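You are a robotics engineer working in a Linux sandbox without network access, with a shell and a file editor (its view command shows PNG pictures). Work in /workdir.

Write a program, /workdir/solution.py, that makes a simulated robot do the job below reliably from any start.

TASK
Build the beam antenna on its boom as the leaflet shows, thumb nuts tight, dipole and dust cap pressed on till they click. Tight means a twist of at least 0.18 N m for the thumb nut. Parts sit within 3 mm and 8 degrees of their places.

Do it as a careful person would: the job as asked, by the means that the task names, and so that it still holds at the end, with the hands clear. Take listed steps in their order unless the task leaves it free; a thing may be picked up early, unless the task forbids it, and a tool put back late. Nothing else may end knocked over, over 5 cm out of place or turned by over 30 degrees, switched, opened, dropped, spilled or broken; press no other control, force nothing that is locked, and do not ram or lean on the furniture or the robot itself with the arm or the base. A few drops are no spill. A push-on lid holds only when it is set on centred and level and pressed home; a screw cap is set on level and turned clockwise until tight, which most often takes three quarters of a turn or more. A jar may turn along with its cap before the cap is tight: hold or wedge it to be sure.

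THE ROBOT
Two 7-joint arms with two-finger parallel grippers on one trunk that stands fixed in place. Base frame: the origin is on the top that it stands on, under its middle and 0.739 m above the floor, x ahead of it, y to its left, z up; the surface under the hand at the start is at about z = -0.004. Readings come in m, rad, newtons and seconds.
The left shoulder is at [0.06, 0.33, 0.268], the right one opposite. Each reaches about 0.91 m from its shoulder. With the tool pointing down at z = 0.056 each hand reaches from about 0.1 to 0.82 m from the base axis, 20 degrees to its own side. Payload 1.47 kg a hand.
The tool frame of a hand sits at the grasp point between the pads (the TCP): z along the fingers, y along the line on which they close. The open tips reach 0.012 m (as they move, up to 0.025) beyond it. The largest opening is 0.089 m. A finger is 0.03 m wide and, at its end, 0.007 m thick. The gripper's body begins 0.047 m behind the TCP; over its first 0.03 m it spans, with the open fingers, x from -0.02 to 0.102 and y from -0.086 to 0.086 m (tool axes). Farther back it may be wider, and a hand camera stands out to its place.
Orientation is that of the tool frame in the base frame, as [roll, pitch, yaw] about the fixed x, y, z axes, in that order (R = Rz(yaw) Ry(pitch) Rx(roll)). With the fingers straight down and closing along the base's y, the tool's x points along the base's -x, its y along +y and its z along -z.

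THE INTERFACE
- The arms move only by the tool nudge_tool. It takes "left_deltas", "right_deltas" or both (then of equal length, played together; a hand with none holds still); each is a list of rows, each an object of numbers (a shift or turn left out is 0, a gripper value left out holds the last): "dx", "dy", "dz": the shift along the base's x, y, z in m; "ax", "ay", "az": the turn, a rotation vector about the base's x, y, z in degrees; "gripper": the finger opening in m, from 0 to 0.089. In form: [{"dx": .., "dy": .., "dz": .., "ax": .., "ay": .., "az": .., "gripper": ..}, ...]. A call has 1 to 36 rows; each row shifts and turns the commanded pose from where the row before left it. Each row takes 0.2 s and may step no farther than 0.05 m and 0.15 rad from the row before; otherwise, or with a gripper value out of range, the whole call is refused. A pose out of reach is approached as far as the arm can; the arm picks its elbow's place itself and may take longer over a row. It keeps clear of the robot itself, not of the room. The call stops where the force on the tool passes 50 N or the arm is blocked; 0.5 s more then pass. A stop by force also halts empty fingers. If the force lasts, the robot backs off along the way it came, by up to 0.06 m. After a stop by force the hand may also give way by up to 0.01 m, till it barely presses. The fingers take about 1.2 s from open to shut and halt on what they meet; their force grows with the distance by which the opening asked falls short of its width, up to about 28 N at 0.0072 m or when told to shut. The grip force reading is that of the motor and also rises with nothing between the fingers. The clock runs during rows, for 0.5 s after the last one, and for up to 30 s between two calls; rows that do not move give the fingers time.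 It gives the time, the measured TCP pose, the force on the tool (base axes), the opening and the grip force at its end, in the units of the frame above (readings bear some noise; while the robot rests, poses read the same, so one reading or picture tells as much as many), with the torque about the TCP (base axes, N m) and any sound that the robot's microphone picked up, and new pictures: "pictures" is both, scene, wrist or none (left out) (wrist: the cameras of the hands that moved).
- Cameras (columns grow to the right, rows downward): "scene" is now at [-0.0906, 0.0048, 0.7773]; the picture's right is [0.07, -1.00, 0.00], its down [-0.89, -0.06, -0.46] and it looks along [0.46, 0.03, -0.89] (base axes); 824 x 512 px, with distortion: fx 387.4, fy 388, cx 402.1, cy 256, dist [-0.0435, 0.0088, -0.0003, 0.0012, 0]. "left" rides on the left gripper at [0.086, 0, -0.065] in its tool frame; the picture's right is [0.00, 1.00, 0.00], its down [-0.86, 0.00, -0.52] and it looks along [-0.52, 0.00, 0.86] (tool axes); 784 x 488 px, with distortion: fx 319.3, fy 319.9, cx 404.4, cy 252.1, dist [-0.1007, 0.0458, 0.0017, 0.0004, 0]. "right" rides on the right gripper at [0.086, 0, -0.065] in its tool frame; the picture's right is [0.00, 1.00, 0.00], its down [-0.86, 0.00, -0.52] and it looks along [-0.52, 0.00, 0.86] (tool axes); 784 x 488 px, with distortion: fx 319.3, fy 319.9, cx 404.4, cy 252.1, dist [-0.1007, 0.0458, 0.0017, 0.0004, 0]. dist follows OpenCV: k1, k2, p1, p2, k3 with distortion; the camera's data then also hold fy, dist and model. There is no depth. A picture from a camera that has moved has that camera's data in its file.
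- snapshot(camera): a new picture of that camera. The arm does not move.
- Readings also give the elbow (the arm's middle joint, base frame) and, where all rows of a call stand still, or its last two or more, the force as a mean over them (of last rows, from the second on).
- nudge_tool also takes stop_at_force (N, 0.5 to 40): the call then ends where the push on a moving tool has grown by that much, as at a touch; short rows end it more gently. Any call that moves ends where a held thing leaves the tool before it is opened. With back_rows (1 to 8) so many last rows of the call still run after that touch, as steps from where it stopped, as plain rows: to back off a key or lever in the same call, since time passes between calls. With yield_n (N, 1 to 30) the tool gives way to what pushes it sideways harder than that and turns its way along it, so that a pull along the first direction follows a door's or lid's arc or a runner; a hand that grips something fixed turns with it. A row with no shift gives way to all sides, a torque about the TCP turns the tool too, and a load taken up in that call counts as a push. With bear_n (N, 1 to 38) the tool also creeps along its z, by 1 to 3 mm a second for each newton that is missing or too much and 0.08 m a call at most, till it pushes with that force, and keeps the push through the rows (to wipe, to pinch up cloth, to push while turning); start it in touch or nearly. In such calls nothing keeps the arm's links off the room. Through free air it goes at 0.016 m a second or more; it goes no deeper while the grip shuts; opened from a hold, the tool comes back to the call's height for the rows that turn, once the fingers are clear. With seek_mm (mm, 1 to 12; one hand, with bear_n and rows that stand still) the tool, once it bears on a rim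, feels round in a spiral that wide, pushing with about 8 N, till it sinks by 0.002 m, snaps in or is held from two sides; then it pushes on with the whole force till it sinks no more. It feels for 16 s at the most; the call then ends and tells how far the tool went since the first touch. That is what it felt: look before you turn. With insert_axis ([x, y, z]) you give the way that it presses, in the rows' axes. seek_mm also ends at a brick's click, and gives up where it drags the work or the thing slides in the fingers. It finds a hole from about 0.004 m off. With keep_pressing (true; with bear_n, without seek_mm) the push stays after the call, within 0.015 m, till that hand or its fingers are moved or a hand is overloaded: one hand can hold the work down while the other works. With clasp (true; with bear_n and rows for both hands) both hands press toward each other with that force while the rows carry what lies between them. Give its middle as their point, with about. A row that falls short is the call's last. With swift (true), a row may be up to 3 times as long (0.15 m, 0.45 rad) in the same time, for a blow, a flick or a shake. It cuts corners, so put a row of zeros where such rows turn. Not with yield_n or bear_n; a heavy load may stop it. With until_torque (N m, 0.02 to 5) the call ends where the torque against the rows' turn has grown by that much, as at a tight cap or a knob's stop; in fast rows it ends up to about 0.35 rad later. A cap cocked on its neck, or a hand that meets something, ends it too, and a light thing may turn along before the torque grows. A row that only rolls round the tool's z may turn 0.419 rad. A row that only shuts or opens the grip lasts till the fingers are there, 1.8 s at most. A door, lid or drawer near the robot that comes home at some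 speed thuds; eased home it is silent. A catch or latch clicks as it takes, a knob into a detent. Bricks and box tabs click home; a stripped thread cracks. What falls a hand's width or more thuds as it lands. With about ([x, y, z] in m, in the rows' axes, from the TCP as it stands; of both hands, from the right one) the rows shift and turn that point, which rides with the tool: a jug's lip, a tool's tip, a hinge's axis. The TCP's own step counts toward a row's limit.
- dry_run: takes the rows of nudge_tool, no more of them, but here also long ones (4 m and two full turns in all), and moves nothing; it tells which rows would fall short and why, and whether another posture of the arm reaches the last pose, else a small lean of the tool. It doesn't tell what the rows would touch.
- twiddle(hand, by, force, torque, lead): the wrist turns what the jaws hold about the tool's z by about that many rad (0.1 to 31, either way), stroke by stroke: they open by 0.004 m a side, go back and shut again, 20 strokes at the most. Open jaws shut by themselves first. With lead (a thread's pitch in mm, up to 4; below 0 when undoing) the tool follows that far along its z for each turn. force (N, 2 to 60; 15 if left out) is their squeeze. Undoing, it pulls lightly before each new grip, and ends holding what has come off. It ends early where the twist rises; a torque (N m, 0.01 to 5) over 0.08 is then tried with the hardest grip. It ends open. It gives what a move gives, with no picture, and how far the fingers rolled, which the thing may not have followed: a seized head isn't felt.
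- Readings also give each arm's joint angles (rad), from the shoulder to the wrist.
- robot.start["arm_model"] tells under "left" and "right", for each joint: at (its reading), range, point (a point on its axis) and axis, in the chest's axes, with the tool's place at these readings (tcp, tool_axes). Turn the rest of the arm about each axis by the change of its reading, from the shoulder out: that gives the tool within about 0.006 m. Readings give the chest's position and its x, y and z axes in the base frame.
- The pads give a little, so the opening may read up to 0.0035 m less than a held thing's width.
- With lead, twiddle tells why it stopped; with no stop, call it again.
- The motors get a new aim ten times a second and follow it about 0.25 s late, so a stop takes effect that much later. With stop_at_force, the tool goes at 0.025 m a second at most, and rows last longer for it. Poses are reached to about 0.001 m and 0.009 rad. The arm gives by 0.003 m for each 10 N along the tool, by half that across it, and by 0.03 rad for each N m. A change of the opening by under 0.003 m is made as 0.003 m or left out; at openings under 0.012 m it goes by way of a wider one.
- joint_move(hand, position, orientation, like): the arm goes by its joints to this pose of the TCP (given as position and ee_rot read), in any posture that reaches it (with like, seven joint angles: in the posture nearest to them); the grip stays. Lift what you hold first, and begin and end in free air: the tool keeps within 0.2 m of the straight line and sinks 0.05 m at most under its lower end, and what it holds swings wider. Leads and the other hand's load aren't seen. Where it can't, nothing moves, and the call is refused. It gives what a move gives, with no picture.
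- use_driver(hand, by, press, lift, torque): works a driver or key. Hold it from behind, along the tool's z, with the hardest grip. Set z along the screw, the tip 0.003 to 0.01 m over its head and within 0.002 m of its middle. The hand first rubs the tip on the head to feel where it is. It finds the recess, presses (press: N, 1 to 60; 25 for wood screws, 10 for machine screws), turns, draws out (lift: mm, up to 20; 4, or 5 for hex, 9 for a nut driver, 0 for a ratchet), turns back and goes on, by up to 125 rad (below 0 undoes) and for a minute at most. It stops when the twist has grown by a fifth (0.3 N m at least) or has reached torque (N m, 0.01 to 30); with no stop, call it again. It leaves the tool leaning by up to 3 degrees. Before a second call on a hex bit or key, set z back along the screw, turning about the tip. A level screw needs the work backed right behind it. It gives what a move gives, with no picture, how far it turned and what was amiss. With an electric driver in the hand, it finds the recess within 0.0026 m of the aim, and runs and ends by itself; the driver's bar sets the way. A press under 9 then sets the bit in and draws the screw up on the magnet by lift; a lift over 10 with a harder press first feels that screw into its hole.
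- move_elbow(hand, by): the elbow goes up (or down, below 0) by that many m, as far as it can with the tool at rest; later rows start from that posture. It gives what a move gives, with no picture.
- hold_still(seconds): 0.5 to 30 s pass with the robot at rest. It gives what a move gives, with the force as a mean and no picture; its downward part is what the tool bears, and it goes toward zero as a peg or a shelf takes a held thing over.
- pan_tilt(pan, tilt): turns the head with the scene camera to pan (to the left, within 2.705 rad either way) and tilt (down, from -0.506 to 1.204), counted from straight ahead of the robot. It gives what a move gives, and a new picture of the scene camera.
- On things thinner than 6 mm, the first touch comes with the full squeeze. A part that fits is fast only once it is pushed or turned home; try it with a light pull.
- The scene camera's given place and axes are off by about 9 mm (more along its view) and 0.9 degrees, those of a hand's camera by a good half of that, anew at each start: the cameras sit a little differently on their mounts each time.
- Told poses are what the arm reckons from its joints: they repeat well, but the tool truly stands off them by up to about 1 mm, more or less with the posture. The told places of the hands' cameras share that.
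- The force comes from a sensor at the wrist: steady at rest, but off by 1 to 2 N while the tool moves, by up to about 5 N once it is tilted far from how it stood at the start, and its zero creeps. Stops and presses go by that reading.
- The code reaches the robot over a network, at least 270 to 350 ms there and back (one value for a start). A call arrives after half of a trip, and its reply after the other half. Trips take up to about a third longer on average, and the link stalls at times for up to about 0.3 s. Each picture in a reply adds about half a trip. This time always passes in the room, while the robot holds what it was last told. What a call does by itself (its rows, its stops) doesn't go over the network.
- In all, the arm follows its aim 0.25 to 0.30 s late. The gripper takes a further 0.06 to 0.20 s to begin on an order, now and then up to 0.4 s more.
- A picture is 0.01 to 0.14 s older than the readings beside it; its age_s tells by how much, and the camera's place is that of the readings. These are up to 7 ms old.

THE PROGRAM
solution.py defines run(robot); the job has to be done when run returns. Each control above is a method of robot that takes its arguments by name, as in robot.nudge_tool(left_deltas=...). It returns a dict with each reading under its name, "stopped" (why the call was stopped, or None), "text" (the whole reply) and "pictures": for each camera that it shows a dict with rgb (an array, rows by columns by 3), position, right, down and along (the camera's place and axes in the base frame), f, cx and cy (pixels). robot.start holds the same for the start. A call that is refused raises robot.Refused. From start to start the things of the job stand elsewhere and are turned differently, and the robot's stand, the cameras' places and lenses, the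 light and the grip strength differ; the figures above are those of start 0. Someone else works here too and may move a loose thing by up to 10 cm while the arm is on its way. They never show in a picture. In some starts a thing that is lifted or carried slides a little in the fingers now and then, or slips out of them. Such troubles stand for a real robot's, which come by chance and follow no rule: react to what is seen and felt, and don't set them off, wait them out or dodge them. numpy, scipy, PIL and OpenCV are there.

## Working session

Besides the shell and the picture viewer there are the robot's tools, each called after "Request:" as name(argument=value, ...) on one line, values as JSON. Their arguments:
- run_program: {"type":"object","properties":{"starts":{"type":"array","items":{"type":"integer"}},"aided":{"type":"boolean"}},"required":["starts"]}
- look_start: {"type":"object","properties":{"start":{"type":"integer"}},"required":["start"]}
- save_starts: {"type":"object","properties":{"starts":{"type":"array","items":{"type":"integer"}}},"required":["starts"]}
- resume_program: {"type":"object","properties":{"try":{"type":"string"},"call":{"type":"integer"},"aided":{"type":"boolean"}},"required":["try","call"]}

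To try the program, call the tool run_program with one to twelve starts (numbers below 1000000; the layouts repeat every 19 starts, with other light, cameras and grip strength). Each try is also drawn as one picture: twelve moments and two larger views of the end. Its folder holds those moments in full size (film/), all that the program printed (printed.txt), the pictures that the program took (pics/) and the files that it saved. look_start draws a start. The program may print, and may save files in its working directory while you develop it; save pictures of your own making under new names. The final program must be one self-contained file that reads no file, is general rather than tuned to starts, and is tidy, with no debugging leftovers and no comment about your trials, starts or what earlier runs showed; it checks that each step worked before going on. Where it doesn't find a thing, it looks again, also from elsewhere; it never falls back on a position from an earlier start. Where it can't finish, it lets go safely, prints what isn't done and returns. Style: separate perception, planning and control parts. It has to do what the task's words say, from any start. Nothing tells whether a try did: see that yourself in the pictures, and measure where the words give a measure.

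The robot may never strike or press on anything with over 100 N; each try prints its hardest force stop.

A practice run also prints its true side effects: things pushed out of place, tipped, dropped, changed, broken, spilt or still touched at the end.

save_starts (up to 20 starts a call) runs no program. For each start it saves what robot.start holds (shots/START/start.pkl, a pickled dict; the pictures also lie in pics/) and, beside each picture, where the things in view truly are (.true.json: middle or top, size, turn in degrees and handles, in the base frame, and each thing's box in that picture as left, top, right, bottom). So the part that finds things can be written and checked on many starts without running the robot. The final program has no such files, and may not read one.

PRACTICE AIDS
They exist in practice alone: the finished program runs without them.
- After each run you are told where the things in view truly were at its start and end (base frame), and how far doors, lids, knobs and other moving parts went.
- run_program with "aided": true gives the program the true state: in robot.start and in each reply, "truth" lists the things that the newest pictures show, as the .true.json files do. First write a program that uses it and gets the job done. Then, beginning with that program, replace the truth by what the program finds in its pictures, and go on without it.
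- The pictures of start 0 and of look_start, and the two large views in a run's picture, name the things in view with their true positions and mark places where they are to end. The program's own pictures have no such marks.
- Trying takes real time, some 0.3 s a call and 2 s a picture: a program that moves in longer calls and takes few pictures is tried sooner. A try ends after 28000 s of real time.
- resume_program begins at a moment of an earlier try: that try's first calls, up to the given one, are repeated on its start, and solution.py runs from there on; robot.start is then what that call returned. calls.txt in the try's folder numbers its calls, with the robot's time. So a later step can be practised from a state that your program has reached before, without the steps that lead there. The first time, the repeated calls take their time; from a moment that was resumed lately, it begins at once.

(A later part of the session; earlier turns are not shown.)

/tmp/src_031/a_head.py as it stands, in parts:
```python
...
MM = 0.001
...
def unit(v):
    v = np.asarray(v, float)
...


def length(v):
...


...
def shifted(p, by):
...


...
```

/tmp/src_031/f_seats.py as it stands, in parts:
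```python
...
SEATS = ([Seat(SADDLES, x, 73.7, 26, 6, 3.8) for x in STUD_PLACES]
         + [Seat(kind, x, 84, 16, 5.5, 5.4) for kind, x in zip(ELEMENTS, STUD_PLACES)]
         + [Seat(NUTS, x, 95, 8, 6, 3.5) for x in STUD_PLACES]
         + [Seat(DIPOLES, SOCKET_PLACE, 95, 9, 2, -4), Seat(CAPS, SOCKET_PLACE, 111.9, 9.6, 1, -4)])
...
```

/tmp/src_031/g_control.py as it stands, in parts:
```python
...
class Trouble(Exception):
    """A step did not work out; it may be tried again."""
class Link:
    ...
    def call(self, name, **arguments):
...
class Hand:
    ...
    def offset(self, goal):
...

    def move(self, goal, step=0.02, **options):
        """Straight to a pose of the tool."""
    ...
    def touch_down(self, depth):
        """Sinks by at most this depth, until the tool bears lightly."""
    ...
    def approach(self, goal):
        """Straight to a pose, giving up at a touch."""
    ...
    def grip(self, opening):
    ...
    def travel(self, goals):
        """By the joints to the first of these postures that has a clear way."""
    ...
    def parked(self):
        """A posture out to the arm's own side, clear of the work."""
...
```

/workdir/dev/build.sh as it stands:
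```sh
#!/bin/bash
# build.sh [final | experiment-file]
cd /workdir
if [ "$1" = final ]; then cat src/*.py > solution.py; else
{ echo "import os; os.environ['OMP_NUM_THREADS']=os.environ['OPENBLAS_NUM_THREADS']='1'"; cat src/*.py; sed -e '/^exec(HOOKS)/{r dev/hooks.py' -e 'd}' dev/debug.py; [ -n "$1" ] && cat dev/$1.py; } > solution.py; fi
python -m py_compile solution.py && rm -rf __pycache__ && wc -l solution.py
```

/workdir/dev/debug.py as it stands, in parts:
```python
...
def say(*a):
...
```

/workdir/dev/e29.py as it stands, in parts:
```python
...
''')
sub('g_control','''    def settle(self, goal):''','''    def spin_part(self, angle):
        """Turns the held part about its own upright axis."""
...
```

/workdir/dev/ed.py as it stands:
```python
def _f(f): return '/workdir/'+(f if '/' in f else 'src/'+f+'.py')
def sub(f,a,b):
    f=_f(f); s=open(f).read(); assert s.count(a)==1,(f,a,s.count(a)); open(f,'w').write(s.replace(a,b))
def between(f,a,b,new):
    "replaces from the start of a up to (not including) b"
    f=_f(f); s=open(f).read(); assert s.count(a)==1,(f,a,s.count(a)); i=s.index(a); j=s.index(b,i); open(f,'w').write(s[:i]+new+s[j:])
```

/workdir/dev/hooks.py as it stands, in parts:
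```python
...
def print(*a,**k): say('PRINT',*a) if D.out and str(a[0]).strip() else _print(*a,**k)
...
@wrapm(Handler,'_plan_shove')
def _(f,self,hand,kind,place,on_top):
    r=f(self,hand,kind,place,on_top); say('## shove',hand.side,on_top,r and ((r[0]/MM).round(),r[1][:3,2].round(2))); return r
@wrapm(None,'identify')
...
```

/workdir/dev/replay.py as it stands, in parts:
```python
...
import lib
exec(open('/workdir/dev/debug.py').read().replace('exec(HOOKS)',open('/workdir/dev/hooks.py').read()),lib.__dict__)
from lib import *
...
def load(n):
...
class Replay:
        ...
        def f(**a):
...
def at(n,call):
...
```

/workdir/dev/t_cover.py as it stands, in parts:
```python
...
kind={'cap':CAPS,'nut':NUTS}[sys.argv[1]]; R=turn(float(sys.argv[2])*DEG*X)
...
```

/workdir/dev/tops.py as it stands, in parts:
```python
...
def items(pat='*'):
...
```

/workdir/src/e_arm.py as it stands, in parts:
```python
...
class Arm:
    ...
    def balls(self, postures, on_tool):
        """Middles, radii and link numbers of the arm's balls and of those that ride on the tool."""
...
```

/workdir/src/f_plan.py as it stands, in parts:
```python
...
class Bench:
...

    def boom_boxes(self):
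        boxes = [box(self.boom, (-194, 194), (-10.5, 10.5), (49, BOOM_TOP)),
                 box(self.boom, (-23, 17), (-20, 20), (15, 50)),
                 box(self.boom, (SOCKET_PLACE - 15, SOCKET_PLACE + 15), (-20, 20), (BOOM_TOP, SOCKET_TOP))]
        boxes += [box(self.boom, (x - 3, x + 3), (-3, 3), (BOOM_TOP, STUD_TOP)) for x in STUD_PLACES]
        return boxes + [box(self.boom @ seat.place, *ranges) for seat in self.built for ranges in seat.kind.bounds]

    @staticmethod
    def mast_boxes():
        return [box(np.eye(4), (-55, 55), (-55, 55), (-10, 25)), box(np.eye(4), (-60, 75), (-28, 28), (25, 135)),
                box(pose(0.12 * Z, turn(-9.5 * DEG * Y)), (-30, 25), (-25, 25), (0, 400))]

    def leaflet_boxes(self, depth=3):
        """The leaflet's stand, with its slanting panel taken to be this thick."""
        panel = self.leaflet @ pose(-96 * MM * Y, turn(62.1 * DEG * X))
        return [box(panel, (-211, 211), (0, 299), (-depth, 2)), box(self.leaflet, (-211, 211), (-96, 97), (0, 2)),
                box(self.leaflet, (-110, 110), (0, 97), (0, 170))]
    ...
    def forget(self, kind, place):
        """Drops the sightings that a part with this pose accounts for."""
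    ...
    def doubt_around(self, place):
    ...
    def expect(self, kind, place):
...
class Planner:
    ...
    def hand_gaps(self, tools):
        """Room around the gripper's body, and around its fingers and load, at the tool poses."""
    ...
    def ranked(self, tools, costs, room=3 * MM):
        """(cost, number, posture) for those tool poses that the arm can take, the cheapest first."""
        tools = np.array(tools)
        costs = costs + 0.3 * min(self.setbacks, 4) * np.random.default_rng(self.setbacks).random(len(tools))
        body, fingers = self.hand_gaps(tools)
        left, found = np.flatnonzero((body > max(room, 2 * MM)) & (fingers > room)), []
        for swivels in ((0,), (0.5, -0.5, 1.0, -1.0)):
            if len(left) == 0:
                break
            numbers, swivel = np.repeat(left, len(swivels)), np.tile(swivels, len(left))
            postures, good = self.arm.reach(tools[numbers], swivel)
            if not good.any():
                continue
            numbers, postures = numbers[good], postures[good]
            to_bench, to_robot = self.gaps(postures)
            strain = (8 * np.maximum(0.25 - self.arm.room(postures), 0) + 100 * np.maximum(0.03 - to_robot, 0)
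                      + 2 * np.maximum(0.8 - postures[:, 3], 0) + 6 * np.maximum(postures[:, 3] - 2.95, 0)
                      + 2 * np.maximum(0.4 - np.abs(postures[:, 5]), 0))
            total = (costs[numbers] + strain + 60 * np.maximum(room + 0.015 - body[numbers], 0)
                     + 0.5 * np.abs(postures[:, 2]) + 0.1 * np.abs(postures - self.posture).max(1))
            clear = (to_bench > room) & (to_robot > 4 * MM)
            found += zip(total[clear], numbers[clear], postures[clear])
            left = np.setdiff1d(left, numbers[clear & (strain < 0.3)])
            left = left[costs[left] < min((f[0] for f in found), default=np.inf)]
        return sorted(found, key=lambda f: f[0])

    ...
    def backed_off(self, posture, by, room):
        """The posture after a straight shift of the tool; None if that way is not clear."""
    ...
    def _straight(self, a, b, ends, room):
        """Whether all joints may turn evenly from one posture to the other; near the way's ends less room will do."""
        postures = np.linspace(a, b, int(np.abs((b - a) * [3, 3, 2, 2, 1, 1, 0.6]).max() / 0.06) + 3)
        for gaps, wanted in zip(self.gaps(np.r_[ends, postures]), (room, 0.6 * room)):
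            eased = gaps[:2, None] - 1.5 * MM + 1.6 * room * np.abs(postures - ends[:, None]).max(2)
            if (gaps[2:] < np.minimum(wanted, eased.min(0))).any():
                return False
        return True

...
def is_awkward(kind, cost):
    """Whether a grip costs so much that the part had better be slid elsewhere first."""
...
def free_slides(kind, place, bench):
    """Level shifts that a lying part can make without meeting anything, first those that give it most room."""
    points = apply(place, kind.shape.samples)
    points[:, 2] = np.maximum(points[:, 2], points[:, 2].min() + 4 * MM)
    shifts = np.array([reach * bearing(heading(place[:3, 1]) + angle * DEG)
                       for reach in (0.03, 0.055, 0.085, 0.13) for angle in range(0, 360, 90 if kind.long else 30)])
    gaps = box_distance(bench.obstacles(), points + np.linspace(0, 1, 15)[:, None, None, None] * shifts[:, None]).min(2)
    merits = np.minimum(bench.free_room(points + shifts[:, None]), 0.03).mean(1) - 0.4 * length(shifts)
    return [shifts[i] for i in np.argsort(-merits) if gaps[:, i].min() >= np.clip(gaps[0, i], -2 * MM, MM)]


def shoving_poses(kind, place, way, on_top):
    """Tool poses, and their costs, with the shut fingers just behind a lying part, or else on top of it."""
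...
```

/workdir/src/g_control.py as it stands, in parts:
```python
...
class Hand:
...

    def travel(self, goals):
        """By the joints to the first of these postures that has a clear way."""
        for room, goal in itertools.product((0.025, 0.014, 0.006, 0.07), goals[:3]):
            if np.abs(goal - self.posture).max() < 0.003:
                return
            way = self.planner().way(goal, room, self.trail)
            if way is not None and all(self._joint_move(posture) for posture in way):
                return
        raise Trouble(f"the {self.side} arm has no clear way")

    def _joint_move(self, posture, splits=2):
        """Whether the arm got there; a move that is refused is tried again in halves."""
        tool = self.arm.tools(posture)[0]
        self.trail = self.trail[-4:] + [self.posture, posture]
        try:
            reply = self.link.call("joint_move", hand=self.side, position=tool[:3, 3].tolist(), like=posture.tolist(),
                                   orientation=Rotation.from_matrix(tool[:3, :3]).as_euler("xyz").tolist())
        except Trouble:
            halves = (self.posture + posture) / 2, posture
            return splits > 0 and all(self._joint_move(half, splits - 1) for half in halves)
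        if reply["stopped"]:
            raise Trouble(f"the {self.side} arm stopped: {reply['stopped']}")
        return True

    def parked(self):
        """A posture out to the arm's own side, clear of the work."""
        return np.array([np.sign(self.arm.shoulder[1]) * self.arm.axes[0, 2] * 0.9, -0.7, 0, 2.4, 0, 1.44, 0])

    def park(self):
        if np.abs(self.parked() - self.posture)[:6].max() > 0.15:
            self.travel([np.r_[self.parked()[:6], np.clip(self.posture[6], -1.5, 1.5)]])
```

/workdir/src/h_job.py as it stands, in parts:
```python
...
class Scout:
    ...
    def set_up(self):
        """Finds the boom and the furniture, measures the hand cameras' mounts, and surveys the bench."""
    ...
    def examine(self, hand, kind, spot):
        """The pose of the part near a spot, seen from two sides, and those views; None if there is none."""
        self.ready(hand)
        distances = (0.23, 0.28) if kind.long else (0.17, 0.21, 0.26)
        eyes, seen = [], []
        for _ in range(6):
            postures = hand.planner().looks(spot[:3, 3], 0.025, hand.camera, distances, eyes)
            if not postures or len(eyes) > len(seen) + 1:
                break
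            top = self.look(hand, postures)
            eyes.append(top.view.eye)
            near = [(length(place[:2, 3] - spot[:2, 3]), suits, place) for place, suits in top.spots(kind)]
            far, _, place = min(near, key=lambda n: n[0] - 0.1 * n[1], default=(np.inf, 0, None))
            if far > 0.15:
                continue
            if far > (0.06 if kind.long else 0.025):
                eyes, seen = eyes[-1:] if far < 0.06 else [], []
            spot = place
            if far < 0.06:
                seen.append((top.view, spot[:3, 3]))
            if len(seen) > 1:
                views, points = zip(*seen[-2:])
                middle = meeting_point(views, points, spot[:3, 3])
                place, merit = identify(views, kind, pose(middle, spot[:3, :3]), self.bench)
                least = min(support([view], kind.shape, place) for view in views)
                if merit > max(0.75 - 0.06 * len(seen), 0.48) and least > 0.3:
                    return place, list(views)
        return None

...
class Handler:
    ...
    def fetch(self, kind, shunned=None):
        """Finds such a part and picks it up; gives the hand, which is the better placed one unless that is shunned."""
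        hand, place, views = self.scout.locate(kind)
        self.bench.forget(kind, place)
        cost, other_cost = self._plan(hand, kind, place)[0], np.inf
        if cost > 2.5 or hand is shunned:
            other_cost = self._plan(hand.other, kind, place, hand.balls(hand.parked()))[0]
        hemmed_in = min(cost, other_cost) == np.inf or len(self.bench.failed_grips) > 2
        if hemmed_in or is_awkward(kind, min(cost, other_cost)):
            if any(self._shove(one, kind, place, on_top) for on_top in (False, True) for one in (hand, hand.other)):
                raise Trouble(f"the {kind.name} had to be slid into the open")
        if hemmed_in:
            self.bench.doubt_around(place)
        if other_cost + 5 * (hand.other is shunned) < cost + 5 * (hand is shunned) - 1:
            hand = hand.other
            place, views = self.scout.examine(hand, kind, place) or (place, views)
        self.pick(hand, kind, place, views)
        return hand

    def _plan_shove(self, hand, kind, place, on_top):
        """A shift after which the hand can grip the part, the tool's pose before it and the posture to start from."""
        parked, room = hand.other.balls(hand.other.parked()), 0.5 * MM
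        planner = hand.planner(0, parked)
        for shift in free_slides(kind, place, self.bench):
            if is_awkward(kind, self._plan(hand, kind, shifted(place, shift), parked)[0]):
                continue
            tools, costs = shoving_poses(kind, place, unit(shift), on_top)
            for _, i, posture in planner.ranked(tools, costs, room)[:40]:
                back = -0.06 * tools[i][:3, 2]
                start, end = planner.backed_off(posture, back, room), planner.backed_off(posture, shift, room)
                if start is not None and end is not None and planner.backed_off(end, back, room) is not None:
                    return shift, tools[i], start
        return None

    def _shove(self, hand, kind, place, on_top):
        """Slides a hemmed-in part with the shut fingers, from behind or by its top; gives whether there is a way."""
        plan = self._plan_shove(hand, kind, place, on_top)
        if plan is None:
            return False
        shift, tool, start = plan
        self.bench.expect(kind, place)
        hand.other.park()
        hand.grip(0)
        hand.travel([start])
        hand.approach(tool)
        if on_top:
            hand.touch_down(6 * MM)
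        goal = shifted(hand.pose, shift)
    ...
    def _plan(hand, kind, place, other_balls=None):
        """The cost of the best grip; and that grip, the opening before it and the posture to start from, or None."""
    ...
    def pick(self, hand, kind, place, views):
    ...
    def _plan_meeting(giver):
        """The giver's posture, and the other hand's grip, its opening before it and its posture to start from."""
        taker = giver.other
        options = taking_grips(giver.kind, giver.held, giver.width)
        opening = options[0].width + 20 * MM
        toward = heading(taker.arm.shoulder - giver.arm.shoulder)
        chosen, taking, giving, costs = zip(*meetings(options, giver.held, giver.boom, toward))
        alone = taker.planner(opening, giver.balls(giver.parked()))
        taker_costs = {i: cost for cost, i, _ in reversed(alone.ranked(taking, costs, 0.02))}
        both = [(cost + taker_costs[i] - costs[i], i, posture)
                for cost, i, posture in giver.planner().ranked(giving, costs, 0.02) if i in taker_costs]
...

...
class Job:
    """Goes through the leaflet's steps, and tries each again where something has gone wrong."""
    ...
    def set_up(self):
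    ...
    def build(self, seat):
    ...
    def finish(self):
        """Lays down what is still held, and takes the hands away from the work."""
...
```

```bash
cd /workdir/dev && cp -r ../src /tmp/src_before9 && python - <<'E'
from ed import *
between('g_control','    def travel(self, goals):','    def parked(self):','''    def travel(self, goals):
        """By the joints to the first of these postures that has a clear way, if need be back the way the arm came."""
        tries = [(room, self.trail[-6:]) for room in (0.025, 0.014, 0.006, 0.07)] + [(0.004, self.trail[::2])]
        for (room, trail), goal in itertools.product(tries, goals[:3]):
            if np.abs(goal - self.posture).max() < 0.003:
                return
            way = self.planner().way(goal, room, trail)
            if way is not None and all(self._joint_move(posture) for posture in way):
                return
        raise Trouble(f"the {self.side} arm has no clear way")

    def _joint_move(self, posture, splits=4):
        """Whether the arm got there. A move that is refused is made in halves or, if short, on a straight line."""
        tool = self.arm.tools(posture)[0]
        before = self.posture
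        try:
            reply = self.link.call("joint_move", hand=self.side, position=tool[:3, 3].tolist(), like=posture.tolist(),
                                   orientation=Rotation.from_matrix(tool[:3, :3]).as_euler("xyz").tolist())
        except Trouble:
            if np.abs(posture - before).max() > 0.3:
                halves = (before + posture) / 2, posture
                return splits > 0 and all(self._joint_move(half, splits - 1) for half in halves)
            reply = self.move(tool, 5 * MM, stop_at_force=6)
        self.trail = self.trail[-38:] + [before, posture]
        if reply["stopped"]:
            raise Trouble(f"the {self.side} arm stopped: {reply['stopped']}")
        return length(self.offset(tool)[0]) < 0.01

''')
sub('f_plan','(room, 0.6 * room)):','(room, min(1.4 * room, 0.042))):')
sub('f_plan','''        body, fingers = self.hand_gaps(tools)
        left, found''','''        costs = costs + 40 * np.maximum(-tools[:, 0, 3], 0)
        body, fingers = self.hand_gaps(tools)
        left, found''')
sub('h_job','''            far, _, place = min(near, key=lambda n: n[0] - 0.1 * n[1], default=(np.inf, 0, None))
            if far > 0.15:
                continue
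''','''            far, suits, place = min(near, key=lambda n: n[0] - 0.1 * n[1], default=(np.inf, 0, None))
            if far > (0.15 if suits > 0.2 else 0.06):
                continue
''')
between('h_job','        hemmed_in = min(cost, other_cost)','    @staticmethod\n    def _plan(hand','''        hemmed_in = min(cost, other_cost) == np.inf or len(self.bench.failed_grips) > 2
        if (hemmed_in or is_awkward(kind, min(cost, other_cost))) and self._slide_out(hand, kind, place, hemmed_in):
            raise Trouble(f"the {kind.name} had to be slid into the open")
        if hemmed_in:
            self.bench.doubt_around(place)
        if other_cost + 5 * (hand.other is shunned) < cost + 5 * (hand is shunned) - 1:
            hand = hand.other
            place, views = self.scout.examine(hand, kind, place) or (place, views)
        self.pick(hand, kind, place, views)
        return hand

    def _within_easy_reach(self, kind, place):
        return any(not is_awkward(kind, self._plan(hand, kind, place, hand.other.parked_balls())[0])
                   for hand in self.scout.hands)

    def _slide_out(self, near_hand, kind, place, hemmed_in):
        """Slides a part to within easy reach or, if it is hemmed in, at least toward the open; gives whether it did."""
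        slides = free_slides(kind, place, self.bench)
        helpful = [shift for shift in slides if self._within_easy_reach(kind, shifted(place, shift))]
        for shifts in (helpful, slides[:8] if hemmed_in else []):
            for on_top, hand, shift in itertools.product((False, True), (near_hand, near_hand.other), shifts):
                plan = self._plan_shove(hand, kind, place, shift, on_top)
                if plan:
                    self._shove(hand, kind, place, shift, on_top, *plan)
                    return True
        return False

    @staticmethod
    def _plan_shove(hand, kind, place, shift, on_top):
        """The tool's pose before it slides the part by the shift, and the posture to start from; or None."""
        planner, room = hand.planner(0, hand.other.parked_balls()), 0.5 * MM
        tools, costs = shoving_poses(kind, place, unit(shift), on_top)
        for _, i, posture in planner.ranked(tools, costs, room)[:40]:
            back = -0.06 * tools[i][:3, 2]
            start, end = planner.backed_off(posture, back, room), planner.backed_off(posture, shift, room)
            if start is not None and end is not None and planner.backed_off(end, back, room) is not None:
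                return tools[i], start
        return None

    def _shove(self, hand, kind, place, shift, on_top, tool, start):
        """Slides a part with the shut fingers, from behind or by its top."""
        self.bench.expect(kind, place)
        hand.other.park()
        hand.grip(0)
        hand.travel([start])
        hand.approach(tool)
        if on_top:
            hand.touch_down(6 * MM)
        goal = shifted(hand.pose, shift)
        for _ in range(4):
            if not hand.move(goal, 3 * MM, stop_at_force=5)["stopped"]:
                break
        self.bench.forget(kind, place)
        self.bench.expect(kind, shifted(place, -hand.offset(tool)[0]))
        self.bench.failed_grips = []
        hand.shift(-0.06 * tool[:3, 2], 5 * MM, stop_at_force=8)

''')
sub('h_job','place, hand.balls(hand.parked()))[0]','place, hand.parked_balls())[0]')
sub('h_job','giver.balls(giver.parked()))','giver.parked_balls())')
sub('g_control','''    def park(self):''','''    def parked_balls(self):
        return self.balls(self.parked())

    def park(self):''')
sub('f_plan','for reach in (0.03, 0.055, 0.085, 0.13) for angle in range(0, 360, 90 if kind.long else 30)])','''for reach in (0.02, 0.035, 0.055, 0.085, 0.13)
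                       for angle in range(0, 360, 90 if kind.long else 30)])''')
sub('dev/hooks.py','''def _(f,self,hand,kind,place,on_top):
    r=f(self,hand,kind,place,on_top); say('## shove',hand.side,on_top,r and ((r[0]/MM).round(),r[1][:3,2].round(2))); return r''','''def _(f,hand,kind,place,shift,on_top):
    r=f(hand,kind,place,shift,on_top)
    if r: say('## shove',hand.side,on_top,(shift/MM).round(),r[0][:3,2].round(2))
    return r''')
E
cat t_push.py t_cover.py replay.py; ls
```

```text
from t_re import *
def push(j,kind,place):
    for h,o in itertools.product(j.hands,(False,True)):
        t=time.time(); p=j.handler._plan_shove(h,kind,place,o); B=j.scout.bench.boom[:3,:3].T
        print('  push',h.side,o,p and ((B@p[0]/MM).round(),'z',(B@p[1][:3,2]).round(2),'x',(B@p[1][:3,0]).round(2)),'%.1fs'%(time.time()-t))
if __name__=='__main__':
  for n,c in (('022_start42',778),('022_start45',961),('022_start50',729)):
    j=at(n,c); r=last_ident(n,c); print(n,r[0],r[2].name,show(r[5])); t=time.time(); plans(j,r[2],r[5]); print(time.time()-t); push(j,r[2],r[5])
from t_re import *
import sys
j=at('022_start50',729); b=j.scout.bench; b.failed_grips=[]; b.loose=[]
for h in j.hands: h.setbacks=0
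kind={'cap':CAPS,'nut':NUTS}[sys.argv[1]]; R=turn(float(sys.argv[2])*DEG*X)
for y in (-105,-85,-68,-45,-25,0,35,75):
    row=''
    for x in range(-210,211,21):
        onfoot=-108<x<102 and abs(y)<55
        p=b.boom@pose([x*MM,y*MM,(7+15*onfoot)*MM],R)
        if box_distance(b.furniture(),p[None,:3,3]+4*MM*Z)[0]<10*MM: row+=' '; continue
        H=j.hands[::-1] if x>0 else j.hands
        if any(Handler._plan(h,kind,p,h.other.balls(h.other.parked()))[1] for h in H): row+='.'; continue
        a=j.handler._plan_shove(H[0],kind,p,False) is not None
        if a: row+='p'; continue
        row+='d' if j.handler._plan_shove(H[0],kind,p,True) is not None else 'X'
    print('%5d'%y,row,flush=True)
# from replay import *; R=play('012_start3', stop=call_no, exp=None)  -> runs current src against logged replies
from lib import *
import lib
exec(open('/workdir/dev/debug.py').read().replace('exec(HOOKS)',open('/workdir/dev/hooks.py').read()),lib.__dict__)
from lib import *
def rundir(n): return sorted(glob.glob(f'/workdir/runs/{n}'+('' if '_start' in n else '*')))[0]
def load(n):
    f=open(rundir(n)+'/log.pkl','rb'); L=[]
    while True:
        try: L.append(pickle.load(f))
        except EOFError: return L
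def withrgb(n,L,i):
    ids=sorted({int(os.path.basename(f).split('_')[0]) for f in glob.glob(rundir(n)+'/pics/*.png')}); k=sum(1 for l in L[:i] if not isinstance(l[2],str) and l[2]['pictures'])
    r=dict(L[i][2]); r['pictures']={c:dict(p,rgb=cv2.imread(f'{rundir(n)}/pics/{ids[k]:03d}_{c}.png')[...,::-1]) for c,p in r['pictures'].items()}; return r
class Halt(BaseException): pass
class Replay:
    class Refused(Exception): pass
    def __init__(s,n,stop): s.n=n; s.L=load(n); s.i=0; s.stop=stop; s.start=withrgb(n,s.L,0)
    def __getattr__(s,name):
        def f(**a):
            s.i+=1
            if s.i>=len(s.L) or s.i>s.stop: raise Halt('end')
            if s.L[s.i][0]!=name: raise Halt(f'diverged at {s.i}: {name} vs {s.L[s.i][0]}')
            if isinstance(s.L[s.i][2],str): raise s.Refused(s.L[s.i][2])
            return withrgb(s.n,s.L,s.i)
        return f
def play(n,stop=10**9,exp=None,quiet=0):
    if exp: exec(open(f'/workdir/dev/{exp}.py').read(),lib.__dict__)
    R=Replay(n,stop); D.n=0; frames={}
    say0=lib.say; lib.say=lambda *a: say0(*a) if D.n>=quiet else None
    try: lib.run(R)
    except Halt as e:
        print('HALT',e); tb=e.__traceback__
        while tb: frames[tb.tb_frame.f_code.co_name]=dict(tb.tb_frame.f_locals); tb=tb.tb_next
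    lib.say=say0
    return D.job,frames
def state(n,call=None):
    fs=sorted(glob.glob(rundir(n)+'/state*.pkl'),key=lambda f:int(f.split('state')[-1][:-4]))
    if call is not None: fs=[f for f in fs if int(f.split('state')[-1][:-4])<=call] or fs[:1]
    return lib._U(open(fs[-1],'rb')).load()
class Shot:
    """hand view at snapshot call i, with tool pose, opening and truth"""
    def __init__(s,n,i,L=None):
        L=L or load(n); S=state(n,i); r=withrgb(n,L,i); s.side=side=list(r['pictures'])[0]
        H=S[2 if side=='left' else 3]; s.boom=H['boom']; s.view=View(r['pictures'][side],H['mount']); s.truth=r.get('truth',[])
        j=i
        while isinstance(L[j][2],str) or side+'_position' not in L[j][2]: j-=1
        q=L[j][2]; s.tool=pose(q[side+'_position'],Rotation.from_euler('xyz',q[side+'_ee_rot']).as_matrix()); s.opening=q[side+'_opening']
        s.view.blocked=s.view.silhouette([c*MM for c,_ in finger_pieces(s.opening)],s.tool,4)
    def true(s,name):
        x=min([x for x in s.truth if x['name'].endswith(name)],key=lambda x:length(x['centre']-s.tool[:3,3])); return pose(x['centre'],turn(x['yaw']*DEG*Z)),x['tilt']
def recs(n):
    f=open(rundir(n)+'/rec.pkl','rb'); R=[]
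    while True:
        try: R.append(lib._U(f).load())
        except EOFError: return R
def tpose(x): return pose(x['centre'],turn(x['yaw']*DEG*Z)@turn((np.pi if x['tilt']>170 else 0)*X))
def at(n,call):
    L=load(n); st=max(int(f.split('state')[-1][:-4]) for f in glob.glob(rundir(n)+'/state*.pkl') if int(f.split('state')[-1][:-4])<=call)
    R=Replay(n,10**9); R.i=call
    for l in L[1:call+1]:
        if not isinstance(l[2],str): R.start.update({k:v for k,v in l[2].items() if k!='pictures'})
    return revive(R,os.path.basename(rundir(n)),st)
def why(P,q):
    m,r,l=P.arm.balls(q[None],P.on_tool); O=P.bench.obstacles()
    g=np.array([box_distance([o],m[0])-r-8*MM*(l<7)+9*(l<3) for o in O]); i,k=np.unravel_index(g.argmin(),g.shape); return 'obst %d %s ball %d link %d gap %.1f'%(i,O[i][0][:3,3].round(2),k,l[k],g.min()/MM)
def pic(n,i,sc=0.6):
    L=load(n)
    while L[i][0]!='snapshot': i-=1
    im=np.ascontiguousarray(list(withrgb(n,L,i)['pictures'].values())[0]['rgb']); im=cv2.resize(im,None,fx=sc,fy=sc,interpolation=cv2.INTER_AREA)
    return cv2.putText(im,f'{n[4:]}:{i}',(3,14),0,.45,(255,255,0))
ba.py
base0.py
build.sh
calls.py
debug.py
dims.py
e1.py
e28.py
e28b.py
e29.py
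ed.py
final_032.txt
hooks.py
inhand.py
k0.py
kin0.py
lastpics.py
lib.py
mk_tops.py
mk_tops2.py
mont.py
mounts.pkl
odd.sh
ortho.py
replay.py
seehand.py
slides.pkl
slides0.pkl
slides1.pkl
somepics.py
t.py
t1.py
t10.py
t2.py
t3.py
t4.py
t5.py
t6.py
t7.py
t8.py
t9.py
t_201.py
t_201b.py
t_201c.py
t_64.py
t_64b.py
t_all.py
t_cap.py
t_cover.py
t_dark.py
t_dev.py
t_dev2.py
t_dev3.py
t_drops.py
t_dur.py
t_guard.py
t_hand.py
t_meet.py
t_moved.py
t_pl.py
t_plug.py
t_push.py
t_push2.py
t_put.py
t_re.py
t_re2.py
t_re3.py
t_ref.py
t_side.py
t_slide.py
t_slide2.py
t_slide3.py
t_slide4.py
t_tops.py
t_tops0.py
tops
tops.py
tr.sh
x1.py
x2.py
x3.py
x_201.py
x_drag.py
x_flip.py
x_guard.py
x_shove.py
x_side.py
x_thread.py
x_tumble.py
```

```bash
cd /workdir/dev && cat lib.py | head -20 && cat > t_off.py <<'E'
from replay import *
E=[];Q=[]
for d in sorted(glob.glob('/workdir/runs/031_*')+glob.glob('/workdir/runs/033_*')):
    if not os.path.exists(d+'/log.pkl'): continue
    for l in load(os.path.basename(d)):
        if l[0]=='joint_move' and not isinstance(l[2],str):
            s=l[1]['hand']; E.append(length(np.array(l[1]['position'])-l[2][s+'_position'])); Q.append(np.abs(np.array(l[1]['like'])-l[2][s+'_joint angles']).max())
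print(len(E),np.percentile(E,[50,90,99,100])/MM,np.percentile(Q,[50,90,99,100]))
E
python t_off.py
cat > t_ways.py <<'E'
from t_re import *
import collections
C=collections.Counter(); T=0
for d in sorted(glob.glob('/workdir/runs/031_*'))[:4]:
    n=os.path.basename(d)
    if not os.path.isdir(d): continue
    L=load(n); sts=sorted(int(f.split('state')[-1][:-4]) for f in glob.glob(d+'/state*.pkl'))
    i=sts[0]+1
    while i<len(L):
        if L[i][0]=='joint_move':
            k=i
            while k+1<len(L) and L[k+1][0]=='joint_move' and L[k+1][1]['hand']==L[i][1]['hand']: k+=1
            j=at(n,i-1); h=j.hands[L[i][1]['hand']=='right']; goal=np.array(L[k][1]['like']); t=time.time()
            for room in (0.025,0.014,0.006):
                w=h.planner().way(goal,room,[])
                if w: break
            T+=time.time()-t; C[(room,len(w or [])-(k-i+1))]+=1; i=k
        i+=1
    print(n,sorted(C.items()),T,flush=True)
E
python t_ways.py
```

```text
import os
os.environ['OMP_NUM_THREADS']=os.environ['OPENBLAS_NUM_THREADS']='1'
import pickle,sys,glob,json,time
for f in sorted(glob.glob('/workdir/src/*.py')): exec(compile(open(f).read(),f,'exec'))
np.set_printoptions(precision=2, suppress=True, linewidth=170)
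def truth(s):
    th={}
    for c in ('scene','left','right'):
        for x in json.load(open(f'/workdir/shots/{s}/pics/000_{c}.true.json'))['things']: th[(x['name'],tuple(x['centre']))]=x
    return list(th.values())
def start(s): return pickle.load(open(f'/workdir/shots/{s}/start.pkl','rb'))
def show(p): return '[%s | %s]'%(' '.join('%.1f'%v for v in p[:3,3]*1000),' '.join('%.1f'%v for v in Rotation.from_matrix(p[:3,:3]).as_euler('xyz',degrees=True)))
def draw(v,S,place,sc=3,half=70,c=None,gamma=1,more=()):
    c=v.project(place[:3,3]) if c is None else np.array(c)
    hx,hy=(half,half) if np.isscalar(half) else half
    M=np.array([[sc,0,sc*(hx-c[0])],[0,sc,sc*(hy-c[1])]],float)
    src=(255*(v.rgb/255)**gamma).astype(np.uint8); src[...,2][v.blocked>0]=np.minimum(255,src[...,2][v.blocked>0].astype(int)+50)
    im=cv2.warpAffine(src,M,(int(2*hx*sc),int(2*hy*sc)),flags=cv2.INTER_CUBIC)
    for S,place in [(S,place),*more]:
        if S is None: continue
1828 [0.6  1.06 1.77 2.98] [0.02 0.07 0.19 0.27]
031_start106 [((0.025, -1), 1), ((0.025, 0), 69)] 1.9989240169525146
031_start107 [((0.014, 0), 1), ((0.025, -1), 4), ((0.025, 0), 126)] 5.478142023086548
031_start76 [((0.014, 0), 1), ((0.025, -2), 1), ((0.025, -1), 5), ((0.025, 0), 213)] 8.587337970733643
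031_start77 [((0.014, 0), 1), ((0.025, -2), 1), ((0.025, -1), 7), ((0.025, 0), 276)] 10.284984111785889
```

```bash
cd /workdir/dev && cat debug.py; cat ../runs/032_start201/printed.txt; wc -l ../runs/032_start201/calls.txt; sed -n 140,200p ../runs/032_start201/calls.txt | cut -c1-150; ls ../runs | tail -8
```

```text
# ---- debug ----
import os, pickle, time, traceback, functools
cv2.setNumThreads(1)
np.set_printoptions(precision=2, suppress=True, linewidth=170)
def show(p): return '[%s | %s]'%(' '.join('%.1f'%v for v in p[:3,3]*1000),' '.join('%.1f'%v for v in Rotation.from_matrix(p[:3,:3]).as_euler('xyz',degrees=True)))
class D: log=None; n=0; t=0; truth=[]; out=None; job=None; calls=[]
def say(*a):
    line='%3d %4.0f '%(D.n,D.t)+' '.join(str(x) for x in a)
    if D.out: D.out.write(line+'\n'); D.out.flush()
    else: _print(line)
def _slim(r):
    r=dict(r); r['pictures']={c:{k:v for k,v in p.items() if k!='rgb'} for c,p in (r.get('pictures') or {}).items()}; return r
def _fmt(v):
    if isinstance(v,np.ndarray) and v.shape==(4,4): return show(v)
    if isinstance(v,(float,np.floating)): return '%.4g'%v
    if isinstance(v,(Kind,Seat)): return v.name[:18]
    if isinstance(v,Hand): return v.side
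    if isinstance(v,Grip): return 'grip(w%.0f lean%.0f c%.1f)'%(v.width/MM,angle_between(v.tool[:3,2],-Z)/DEG,v.cost)
    if isinstance(v,tuple): return ' '.join(_fmt(x) for x in v)
    if isinstance(v,(bool,np.bool_,str,int)): return str(v)
    return ''
_call=Link.call
def _logged(self,name,**a):
    try: r=_call(self,name,**a)
    except Trouble as e:
        D.n+=1
        if D.log: pickle.dump((name,a,str(e)),D.log); D.log.flush()
        say('REFUSED',str(e)[:200]); raise
    D.n+=1; D.t=r.get('time_s',D.t)
    if r.get('truth'): D.truth=r['truth']
    if D.log: pickle.dump((name,a,_slim(r)),D.log); D.log.flush()
    extra=[l for l in r['text'].split('\n') if l and not l.startswith(('left','right','time_s','chest','head','Picture','picture'))]
    if name in('nudge_tool','twiddle','joint_move','hold_still') and (r.get('stopped') or name=='twiddle' or 'bear_n' in a or r.get('heard')):
        h=a.get('hand') or ('left' if 'left_deltas' in a else 'right')
        say('   >',name,{k:v for k,v in a.items() if 'deltas' not in k and k not in('position','like','orientation','hand','insert_axis')},'z%.1f'%(r[h+'_position'][2]*1000),'F',r[h+'_force'],' | '.join(extra)[:260])
    return r
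Link.call=_logged
def trace(owner,name,before=False):
    f=getattr(owner,name,None) if owner else globals().get(name)
    if f is None: return
    @functools.wraps(f)
    def g(*a,**k):
        if before: say('##',name,_fmt(a))
        try: r=f(*a,**k)
        except Trouble as e: say('!!',name,_fmt(a),'TROUBLE',e); raise
        if not before: say(name,_fmt(a),'->',_fmt(r))
        return r
    if owner: setattr(owner,name,g)
    else: globals()[name]=g
def true_near(kind,p):
    T=[x for x in D.truth if x['name'].endswith(kind.name)]
    if not T: return ''
    x=min(T,key=lambda x:length(np.array(x['centre'])-p[:3,3]))
    return 'err %s yaw %s tilt %s'%(((p[:3,3]-x['centre'])*1000).round(1),x.get('yaw'),x.get('tilt'))
exec(HOOKS)
_run=run
def run(robot):
    if type(robot).__name__ not in ('Replay','Sim'):
        D.log=open('log.pkl','wb'); D.out=open('trace.txt','w'); pickle.dump(('start',{},_slim(robot.start)),D.log)
    D.truth=robot.start.get('truth',[])
    t=time.process_time()
    try: (globals().get('experiment') or _run)(robot)
    except Exception: say(traceback.format_exc())
    say('END cpu %.0f'%(time.process_time()-t))
    if D.log: print(' '*3000)
the left arm has no clear way; trying again
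the left arm has no clear way; trying again
the left arm has no clear way; trying again
the left arm has no clear way; trying again
Stopped: the left arm has no clear way.
Not done: saddle 271 mm from the red end, saddle 356 mm from the red end, red element 31 mm from the red end, gold element 186 mm from the red end, green element 271 mm from the red end, blue element 356 mm from the red end, thumb nut 31 mm from the red end, thumb nut 186 mm from the red end, thumb nut 271 mm from the red end, thumb nut 356 mm from the red end, dipole 106 mm from the red end, dust cap 106 mm from the red end
278 ../runs/032_start201/calls.txt
140 241.5 s joint_move
141 242.9 s hold_still
142 243.3 s snapshot
143 245.7 s joint_move
144 248.3 s joint_move
145 249.7 s hold_still
146 250.1 s snapshot
147 252.6 s joint_move
148 258.5 s joint_move
149 259.9 s hold_still
150 260.3 s snapshot
151 265.4 s joint_move
152 268.6 s joint_move
153 271.7 s joint_move
154 273.0 s joint_move
155 274.4 s hold_still
156 274.8 s snapshot
157 276.6 s joint_move
158 278.5 s joint_move
159 279.9 s hold_still
160 280.2 s snapshot
161 283.9 s nudge_tool
162 292.3 s joint_move
163 299.7 s joint_move
164 301.9 s joint_move
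165 306.3 s hold_still
166 307.5 s nudge_tool
167 308.7 s nudge_tool
168 311.2 s joint_move
169 313.6 s joint_move
170 316.0 s joint_move
171 318.8 s joint_move
172 320.1 s hold_still
173 320.5 s snapshot
174 324.3 s joint_move
175 325.8 s joint_move
176 327.3 s hold_still
177 327.7 s snapshot
178 360.6 s joint_move
179 362.3 s nudge_tool
180 365.4 s joint_move
181 368.4 s joint_move
182 369.7 s joint_move
183 371.2 s hold_still
184 371.6 s snapshot
185 373.3 s joint_move
186 375.8 s joint_move
187 377.2 s hold_still
188 377.7 s snapshot
189 381.6 s nudge_tool
190 389.5 s joint_move
191 396.2 s joint_move
192 399.0 s joint_move
193 401.6 s joint_move
194 404.6 s hold_still
195 405.8 s nudge_tool
196 407.0 s nudge_tool
197 410.1 s joint_move
198 412.5 s joint_move
199 415.2 s joint_move
200 419.9 s joint_move
032_start208
032_start209
032_start210
032_start211
033_start201
033_start202
033_start209
034_start201
```

```bash
cd /workdir/dev && cat > x_201r.py <<'E'
def experiment(robot):
    st=dict(pickle.load(open('/workdir/shots/201/start.pkl','rb')))
    say(list(robot.start), list(robot.start['pictures']))
    class F: start=st; Refused=robot.Refused
    j=Job(F); j.link.robot=robot
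    j.link.call('hold_still',seconds=0.5)
    j.link.readings['pictures']=st['pictures']
    j.set_up(); j.scout.bench.built+=SEATS[:2]
    for s in SEATS[2:3]: j.build(s)
    j.finish()
E
./build.sh x_201r; ls ../shots | tr '\n' ' '
```

```text
2565 solution.py
0 1 10 11 12 13 14 15 16 17 18 2 3 4 5 6 7 8 9 
```

Request:
save_starts(starts=[201])

```text
shots/201: start.pkl, pics/000_scene.true.json, pics/000_right.true.json, pics/000_left.true.json
```

Request:
resume_program(try="032_start201", call=160, aided=true)

```text
start 201: the program ran to its end; ended at 443 s after 99 calls; force stops 0; side effects: none; picture: runs/036_start201/film.png
truly, at the start (base frame, m): element saddle middle [0.268, -0.238, 0.005], turned 2.0 degrees; red element middle [0.394, 0.289, 0.017], turned -61.0 degrees; element saddle middle [0.36, -0.589, 0.005], turned 37.0 degrees; gold element middle [0.356, 0.355, 0.017], turned -61.0 degrees; green element middle [0.412, 0.256, 0.017], turned -61.0 degrees; element saddle middle [0.191, -0.365, 0.005], turned 170.0 degrees; blue element middle [0.375, 0.322, 0.017], turned -61.0 degrees; thumb nut middle [0.468, -0.532, 0.002], turned -25.0 degrees; thumb nut middle [0.152, -0.173, 0.002], turned 156.0 degrees; thumb nut middle [0.456, -0.311, 0.01], turned 133.0 degrees; thumb nut middle [0.537, -0.362, 0.002], turned -32.0 degrees; loop dipole middle [0.435, 0.216, 0.025], turned -61.0 degrees; dust cap middle [0.266, -0.556, 0.002], turned -153.0 degrees; parts board middle [0.391, -0.404, -0.001], turned -88.0 degrees; element rest middle [0.398, 0.281, 0.005], turned -61.0 degrees; antenna leaflet middle [0.611, -0.059, 0.127], turned -88.0 degrees
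truly, at the end (base frame, m): element saddle middle [0.357, -0.213, 0.005], turned 2.0 degrees; red element middle [0.394, 0.289, 0.017], turned -61.0 degrees; element saddle middle [0.36, -0.15, 0.068], turned 93.0 degrees; gold element middle [0.356, 0.355, 0.017], turned -61.0 degrees; element saddle middle [0.358, -0.065, 0.068], turned -88.0 degrees; green element middle [0.412, 0.256, 0.017], turned -61.0 degrees; element saddle middle [0.351, 0.09, 0.068], turned -88.0 degrees; blue element middle [0.375, 0.322, 0.017], turned -61.0 degrees; thumb nut middle [0.468, -0.532, 0.002], turned -25.0 degrees; thumb nut middle [0.152, -0.173, 0.002], turned 156.0 degrees; thumb nut middle [0.456, -0.311, 0.01], turned 133.0 degrees; thumb nut middle [0.537, -0.362, 0.002], turned -32.0 degrees; loop dipole middle [0.435, 0.216, 0.025], turned -61.0 degrees; dust cap middle [0.266, -0.556, 0.002], turned -153.0 degrees; orange link plug middle [0.261, 0.577, 0.018], turned -88.0 degrees; white link plug middle [0.264, 0.517, 0.018], turned -88.0 degrees
```

```bash
cd /workdir/dev && cat ../runs/036_start201/trace.txt | cut -c1-200
```

```text
  0    0 ['stopped', 'text', 'time_s', 'left_position', 'left_ee_rot', 'left_force', 'left_wrist_torque', 'left_opening', 'left_finger_force', 'left_joint angles', 'left_elbow', 'right_position', 'rig
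 16  305 calibrate [4.0 0.7 9.8 | 0.3 0.0 0.4] [356.3 -73.4 -5.6 | -0.0 -0.0 -87.7] 0.83
 45  354 calibrate [1.6 -1.6 -2.5 | -0.1 -0.1 -0.5] [357.4 -73.8 -6.2 | -0.0 -0.0 -87.7] 0.78
 57  373 ## build saddle 271 mm from the red end
 63  383 identify saddle [359.4 -589.1 4.0 | 0.0 0.0 -142.7] 0.72 err [-0.6 -0.1 -1. ] yaw 37.0 tilt 0
 63  383 take right grip(w24 lean0 c0.5) slant 0 spare 16
 77  407 inspect [-0.1 -0.1  0. ] sup 0.70 open 24.0 err [-0.4 -0.8 -1. ] yaw 37.0 tilt 0
 82  414 inspect [-0.1 -0.   0. ] sup 0.83 open 24.0 err [-0.5 -0.2 -0.4] yaw 92.0 tilt 0
 89  426 hole: part [ 0.2 -0.  20. ] seen [-0.3 -0.1 -0.1] cam [-0.  1.  0.] F [0.3 0.1 0.3]
 98  439 on_seat 0.0 err [ 0.5 -0.6 -0.4] yaw 93.0 tilt 0
 99  443 END cpu 10
```

```bash
cd /workdir/dev && sed -i 's/SEATS\[2:3\]/SEATS[2:4]/' x_201r.py && ./build.sh x_201r
```

```text
2565 solution.py
```

Request:
resume_program(try="032_start201", call=160, aided=true)

```text
start 201: the program ran to its end; ended at 897 s after 266 calls; force stops 0; side effects: none; picture: runs/037_start201/film.png
truly, at the start (base frame, m): element saddle middle [0.268, -0.238, 0.005], turned 2.0 degrees; red element middle [0.394, 0.289, 0.017], turned -61.0 degrees; element saddle middle [0.36, -0.589, 0.005], turned 37.0 degrees; gold element middle [0.356, 0.355, 0.017], turned -61.0 degrees; green element middle [0.412, 0.256, 0.017], turned -61.0 degrees; element saddle middle [0.191, -0.365, 0.005], turned 170.0 degrees; blue element middle [0.375, 0.322, 0.017], turned -61.0 degrees; thumb nut middle [0.468, -0.532, 0.002], turned -25.0 degrees; thumb nut middle [0.152, -0.173, 0.002], turned 156.0 degrees; thumb nut middle [0.456, -0.311, 0.01], turned 133.0 degrees; thumb nut middle [0.537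, -0.362, 0.002], turned -32.0 degrees; loop dipole middle [0.435, 0.216, 0.025], turned -61.0 degrees; dust cap middle [0.266, -0.556, 0.002], turned -153.0 degrees; parts board middle [0.391, -0.404, -0.001], turned -88.0 degrees; element rest middle [0.398, 0.281, 0.005], turned -61.0 degrees; antenna leaflet middle [0.611, -0.059, 0.127], turned -88.0 degrees
truly, at the end (base frame, m): element saddle middle [0.385, -0.211, 0.005], turned 21.0 degrees; red element middle [0.394, 0.289, 0.017], turned -61.0 degrees; element saddle middle [0.36, -0.15, 0.068], turned 92.0 degrees; gold element middle [0.356, 0.355, 0.017], turned -61.0 degrees; element saddle middle [0.358, -0.065, 0.068], turned -88.0 degrees; green element middle [0.412, 0.256, 0.017], turned -61.0 degrees; element saddle middle [0.351, 0.09, 0.068], turned -88.0 degrees; blue element middle [0.375, 0.322, 0.017], turned -61.0 degrees; thumb nut middle [0.468, -0.532, 0.002], turned -25.0 degrees; thumb nut middle [0.456, -0.311, 0.01], turned 133.0 degrees; thumb nut middle [0.537, -0.362, 0.002], turned -32.0 degrees; loop dipole middle [0.435, 0.216, 0.025], turned -61.0 degrees; dust cap middle [0.266, -0.556, 0.002], turned -153.0 degrees; antenna boom middle [0.358, -0.072, 0.043], turned -88.0 degrees; parts board middle [0.391, -0.404, -0.001], turned -88.0 degrees; orange link plug middle [0.261, 0.577, 0.018], turned -88.0 degrees
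```

```bash
cd /workdir/dev && cat $(ls -d ../runs/*_start201 | tail -1)/trace.txt | cut -c1-200 | tail -n +10
```

```text
 99  442 on_seat -0.0 err [ 0.4 -0.6 -0.4] yaw 92.0 tilt 0
 99  442 ## build saddle 356 mm from the red end
106  452 identify saddle [356.0 -213.3 3.3 | -0.0 0.0 -179.5] 0.55 err [-1.  -0.3 -1.7] yaw 2.0 tilt 0
110  461 identify saddle [357.1 -213.6 4.7 | -0.0 0.0 -177.3] 0.68 err [ 0.1 -0.6 -0.3] yaw 2.0 tilt 0
120  481 identify saddle [356.1 -213.5 5.0 | -0.0 0.0 -177.3] 0.79 err [-0.9 -0.5  0. ] yaw 2.0 tilt 0
120  481 take left grip(w30 lean60 c4.1) slant 60 spare 16
124  502 REFUSED joint_move was refused: it found no way there; nothing moved
125  502 REFUSED joint_move was refused: it found no way there; nothing moved
127  508 REFUSED joint_move was refused: it found no way there; nothing moved
128  508 REFUSED joint_move was refused: it found no way there; nothing moved
129  508 REFUSED joint_move was refused: it found no way there; nothing moved
131  510 REFUSED joint_move was refused: it found no way there; nothing moved
132  510 REFUSED joint_move was refused: it found no way there; nothing moved
133  510 REFUSED joint_move was refused: it found no way there; nothing moved
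137  518 PRINT the left arm has no clear way; trying again
147  540 identify saddle [357.7 -213.8 4.3 | 0.0 0.0 -177.4] 0.73 err [ 0.7 -0.8 -0.7] yaw 2.0 tilt 0
147  540 ## shove right False [-17. -11.   0.] [-0.53  0.19 -0.83]
156  581 PRINT the saddle had to be slid into the open; trying again
164  598 identify saddle [346.4 -217.2 3.6 | 0.0 -0.0 6.6] 0.76 err [ 0.4 -0.2 -1.4] yaw 7.0 tilt 0
164  598 take right grip(w30 lean30 c3.3) slant 30 spare 10
168  614 PRINT the right arm has no clear way; trying again
176  625 identify saddle [346.4 -217.2 4.4 | 0.0 -0.0 6.8] 0.72 err [ 0.4 -0.2 -0.6] yaw 7.0 tilt 0
176  625 ## shove right False [  7. -55.   0.] [ 0.53 -0.25 -0.81]
180  645    > nudge_tool {'stop_at_force': 6} z29.0 F [-1.5, -0.2, -0.3] stopped in row 12 (right hand): the force on the tool changed by as much as was asked; the commanded pose now lies on the row's
183  651 PRINT the right hand stopped: stopped in row 12 (right hand): the force on the tool changed by as much as was asked; the commanded pose now lies on the row's line, as far along as the tool go
192  666 identify saddle [346.3 -217.2 4.4 | -0.0 0.0 -173.2] 0.71 err [ 0.3 -0.2 -0.6] yaw 7.0 tilt 0
192  666 ## shove right False [16. 12.  0.] [ 0.21 -0.29 -0.93]
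201  710 PRINT the saddle had to be slid into the open; trying again
209  723 identify saddle [357.7 -210.8 4.5 | 0.0 0.0 -157.4] 0.62 err [-0.3 -0.8 -0.5] yaw 21.0 tilt 0
213  733 identify saddle [357.4 -210.5 4.5 | 0.0 0.0 -158.4] 0.61 err [-0.6 -0.5 -0.5] yaw 21.0 tilt 0
213  733 ## shove right False [ 43. -34.   0.] [ 0.79 -0.24 -0.57]
223  769 PRINT the saddle had to be slid into the open; trying again
232  785 identify saddle [379.5 -210.7 5.0 | -0.0 -0.0 -155.9] 0.52 err [-0.5 -0.7 -0. ] yaw 24.0 tilt 0
236  792 identify saddle [379.2 -210.9 4.2 | 0.0 0.0 -155.7] 0.63 err [-0.8 -0.9 -0.8] yaw 24.0 tilt 0
236  792 ## shove right False [ 16. -12.   0.] [ 0.8  -0.2  -0.57]
245  834 PRINT the saddle had to be slid into the open; trying again
255  852 identify saddle [379.2 -211.3 4.5 | -0.0 0.0 24.5] 0.66 err [-0.8 -1.3 -0.5] yaw 24.0 tilt 0
255  852 ## shove right False [ 16. -12.   0.] [ 0.87 -0.27 -0.41]
266  897 Traceback (most recent call last):
  File "solution.py", line 2552, in run
    try: (globals().get('experiment') or _run)(robot)
         ~~~~~~~~~~~~~~~~~~~~~~~~~~~~~~~~~~~~~^^^^^^^
  File "solution.py", line 2564, in experiment
    for s in SEATS[2:4]: j.build(s)
                         ~~~~~~~^^^
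  File "solution.py", line 2473, in <lambda>
    h=lambda *a,**k: g(f,*a,**k)
                     ~^^^^^^^^^^
  File "solution.py", line 2535, in _
    def _(f,self,seat): say('## build',seat.name); dump(self); return f(self,seat)
                                                                      ~^^^^^^^^^^^
  File "solution.py", line 2347, in build
    setter, stances = self._hold_ready(seat)
                      ~~~~~~~~~~~~~~~~^^^^^^
  File "solution.py", line 2310, in _hold_ready
    hand = self._holder() or self.handler.fetch(seat.kind, shunned)
                             ~~~~~~~~~~~~~~~~~~^^^^^^^^^^^^^^^^^^^^
  File "solution.py", line 1930, in fetch
    raise Trouble(f"the {kind.name} had to be slid into the open")
<run_path>.Trouble: the saddle had to be slid into the open

266  897 END cpu 141
```

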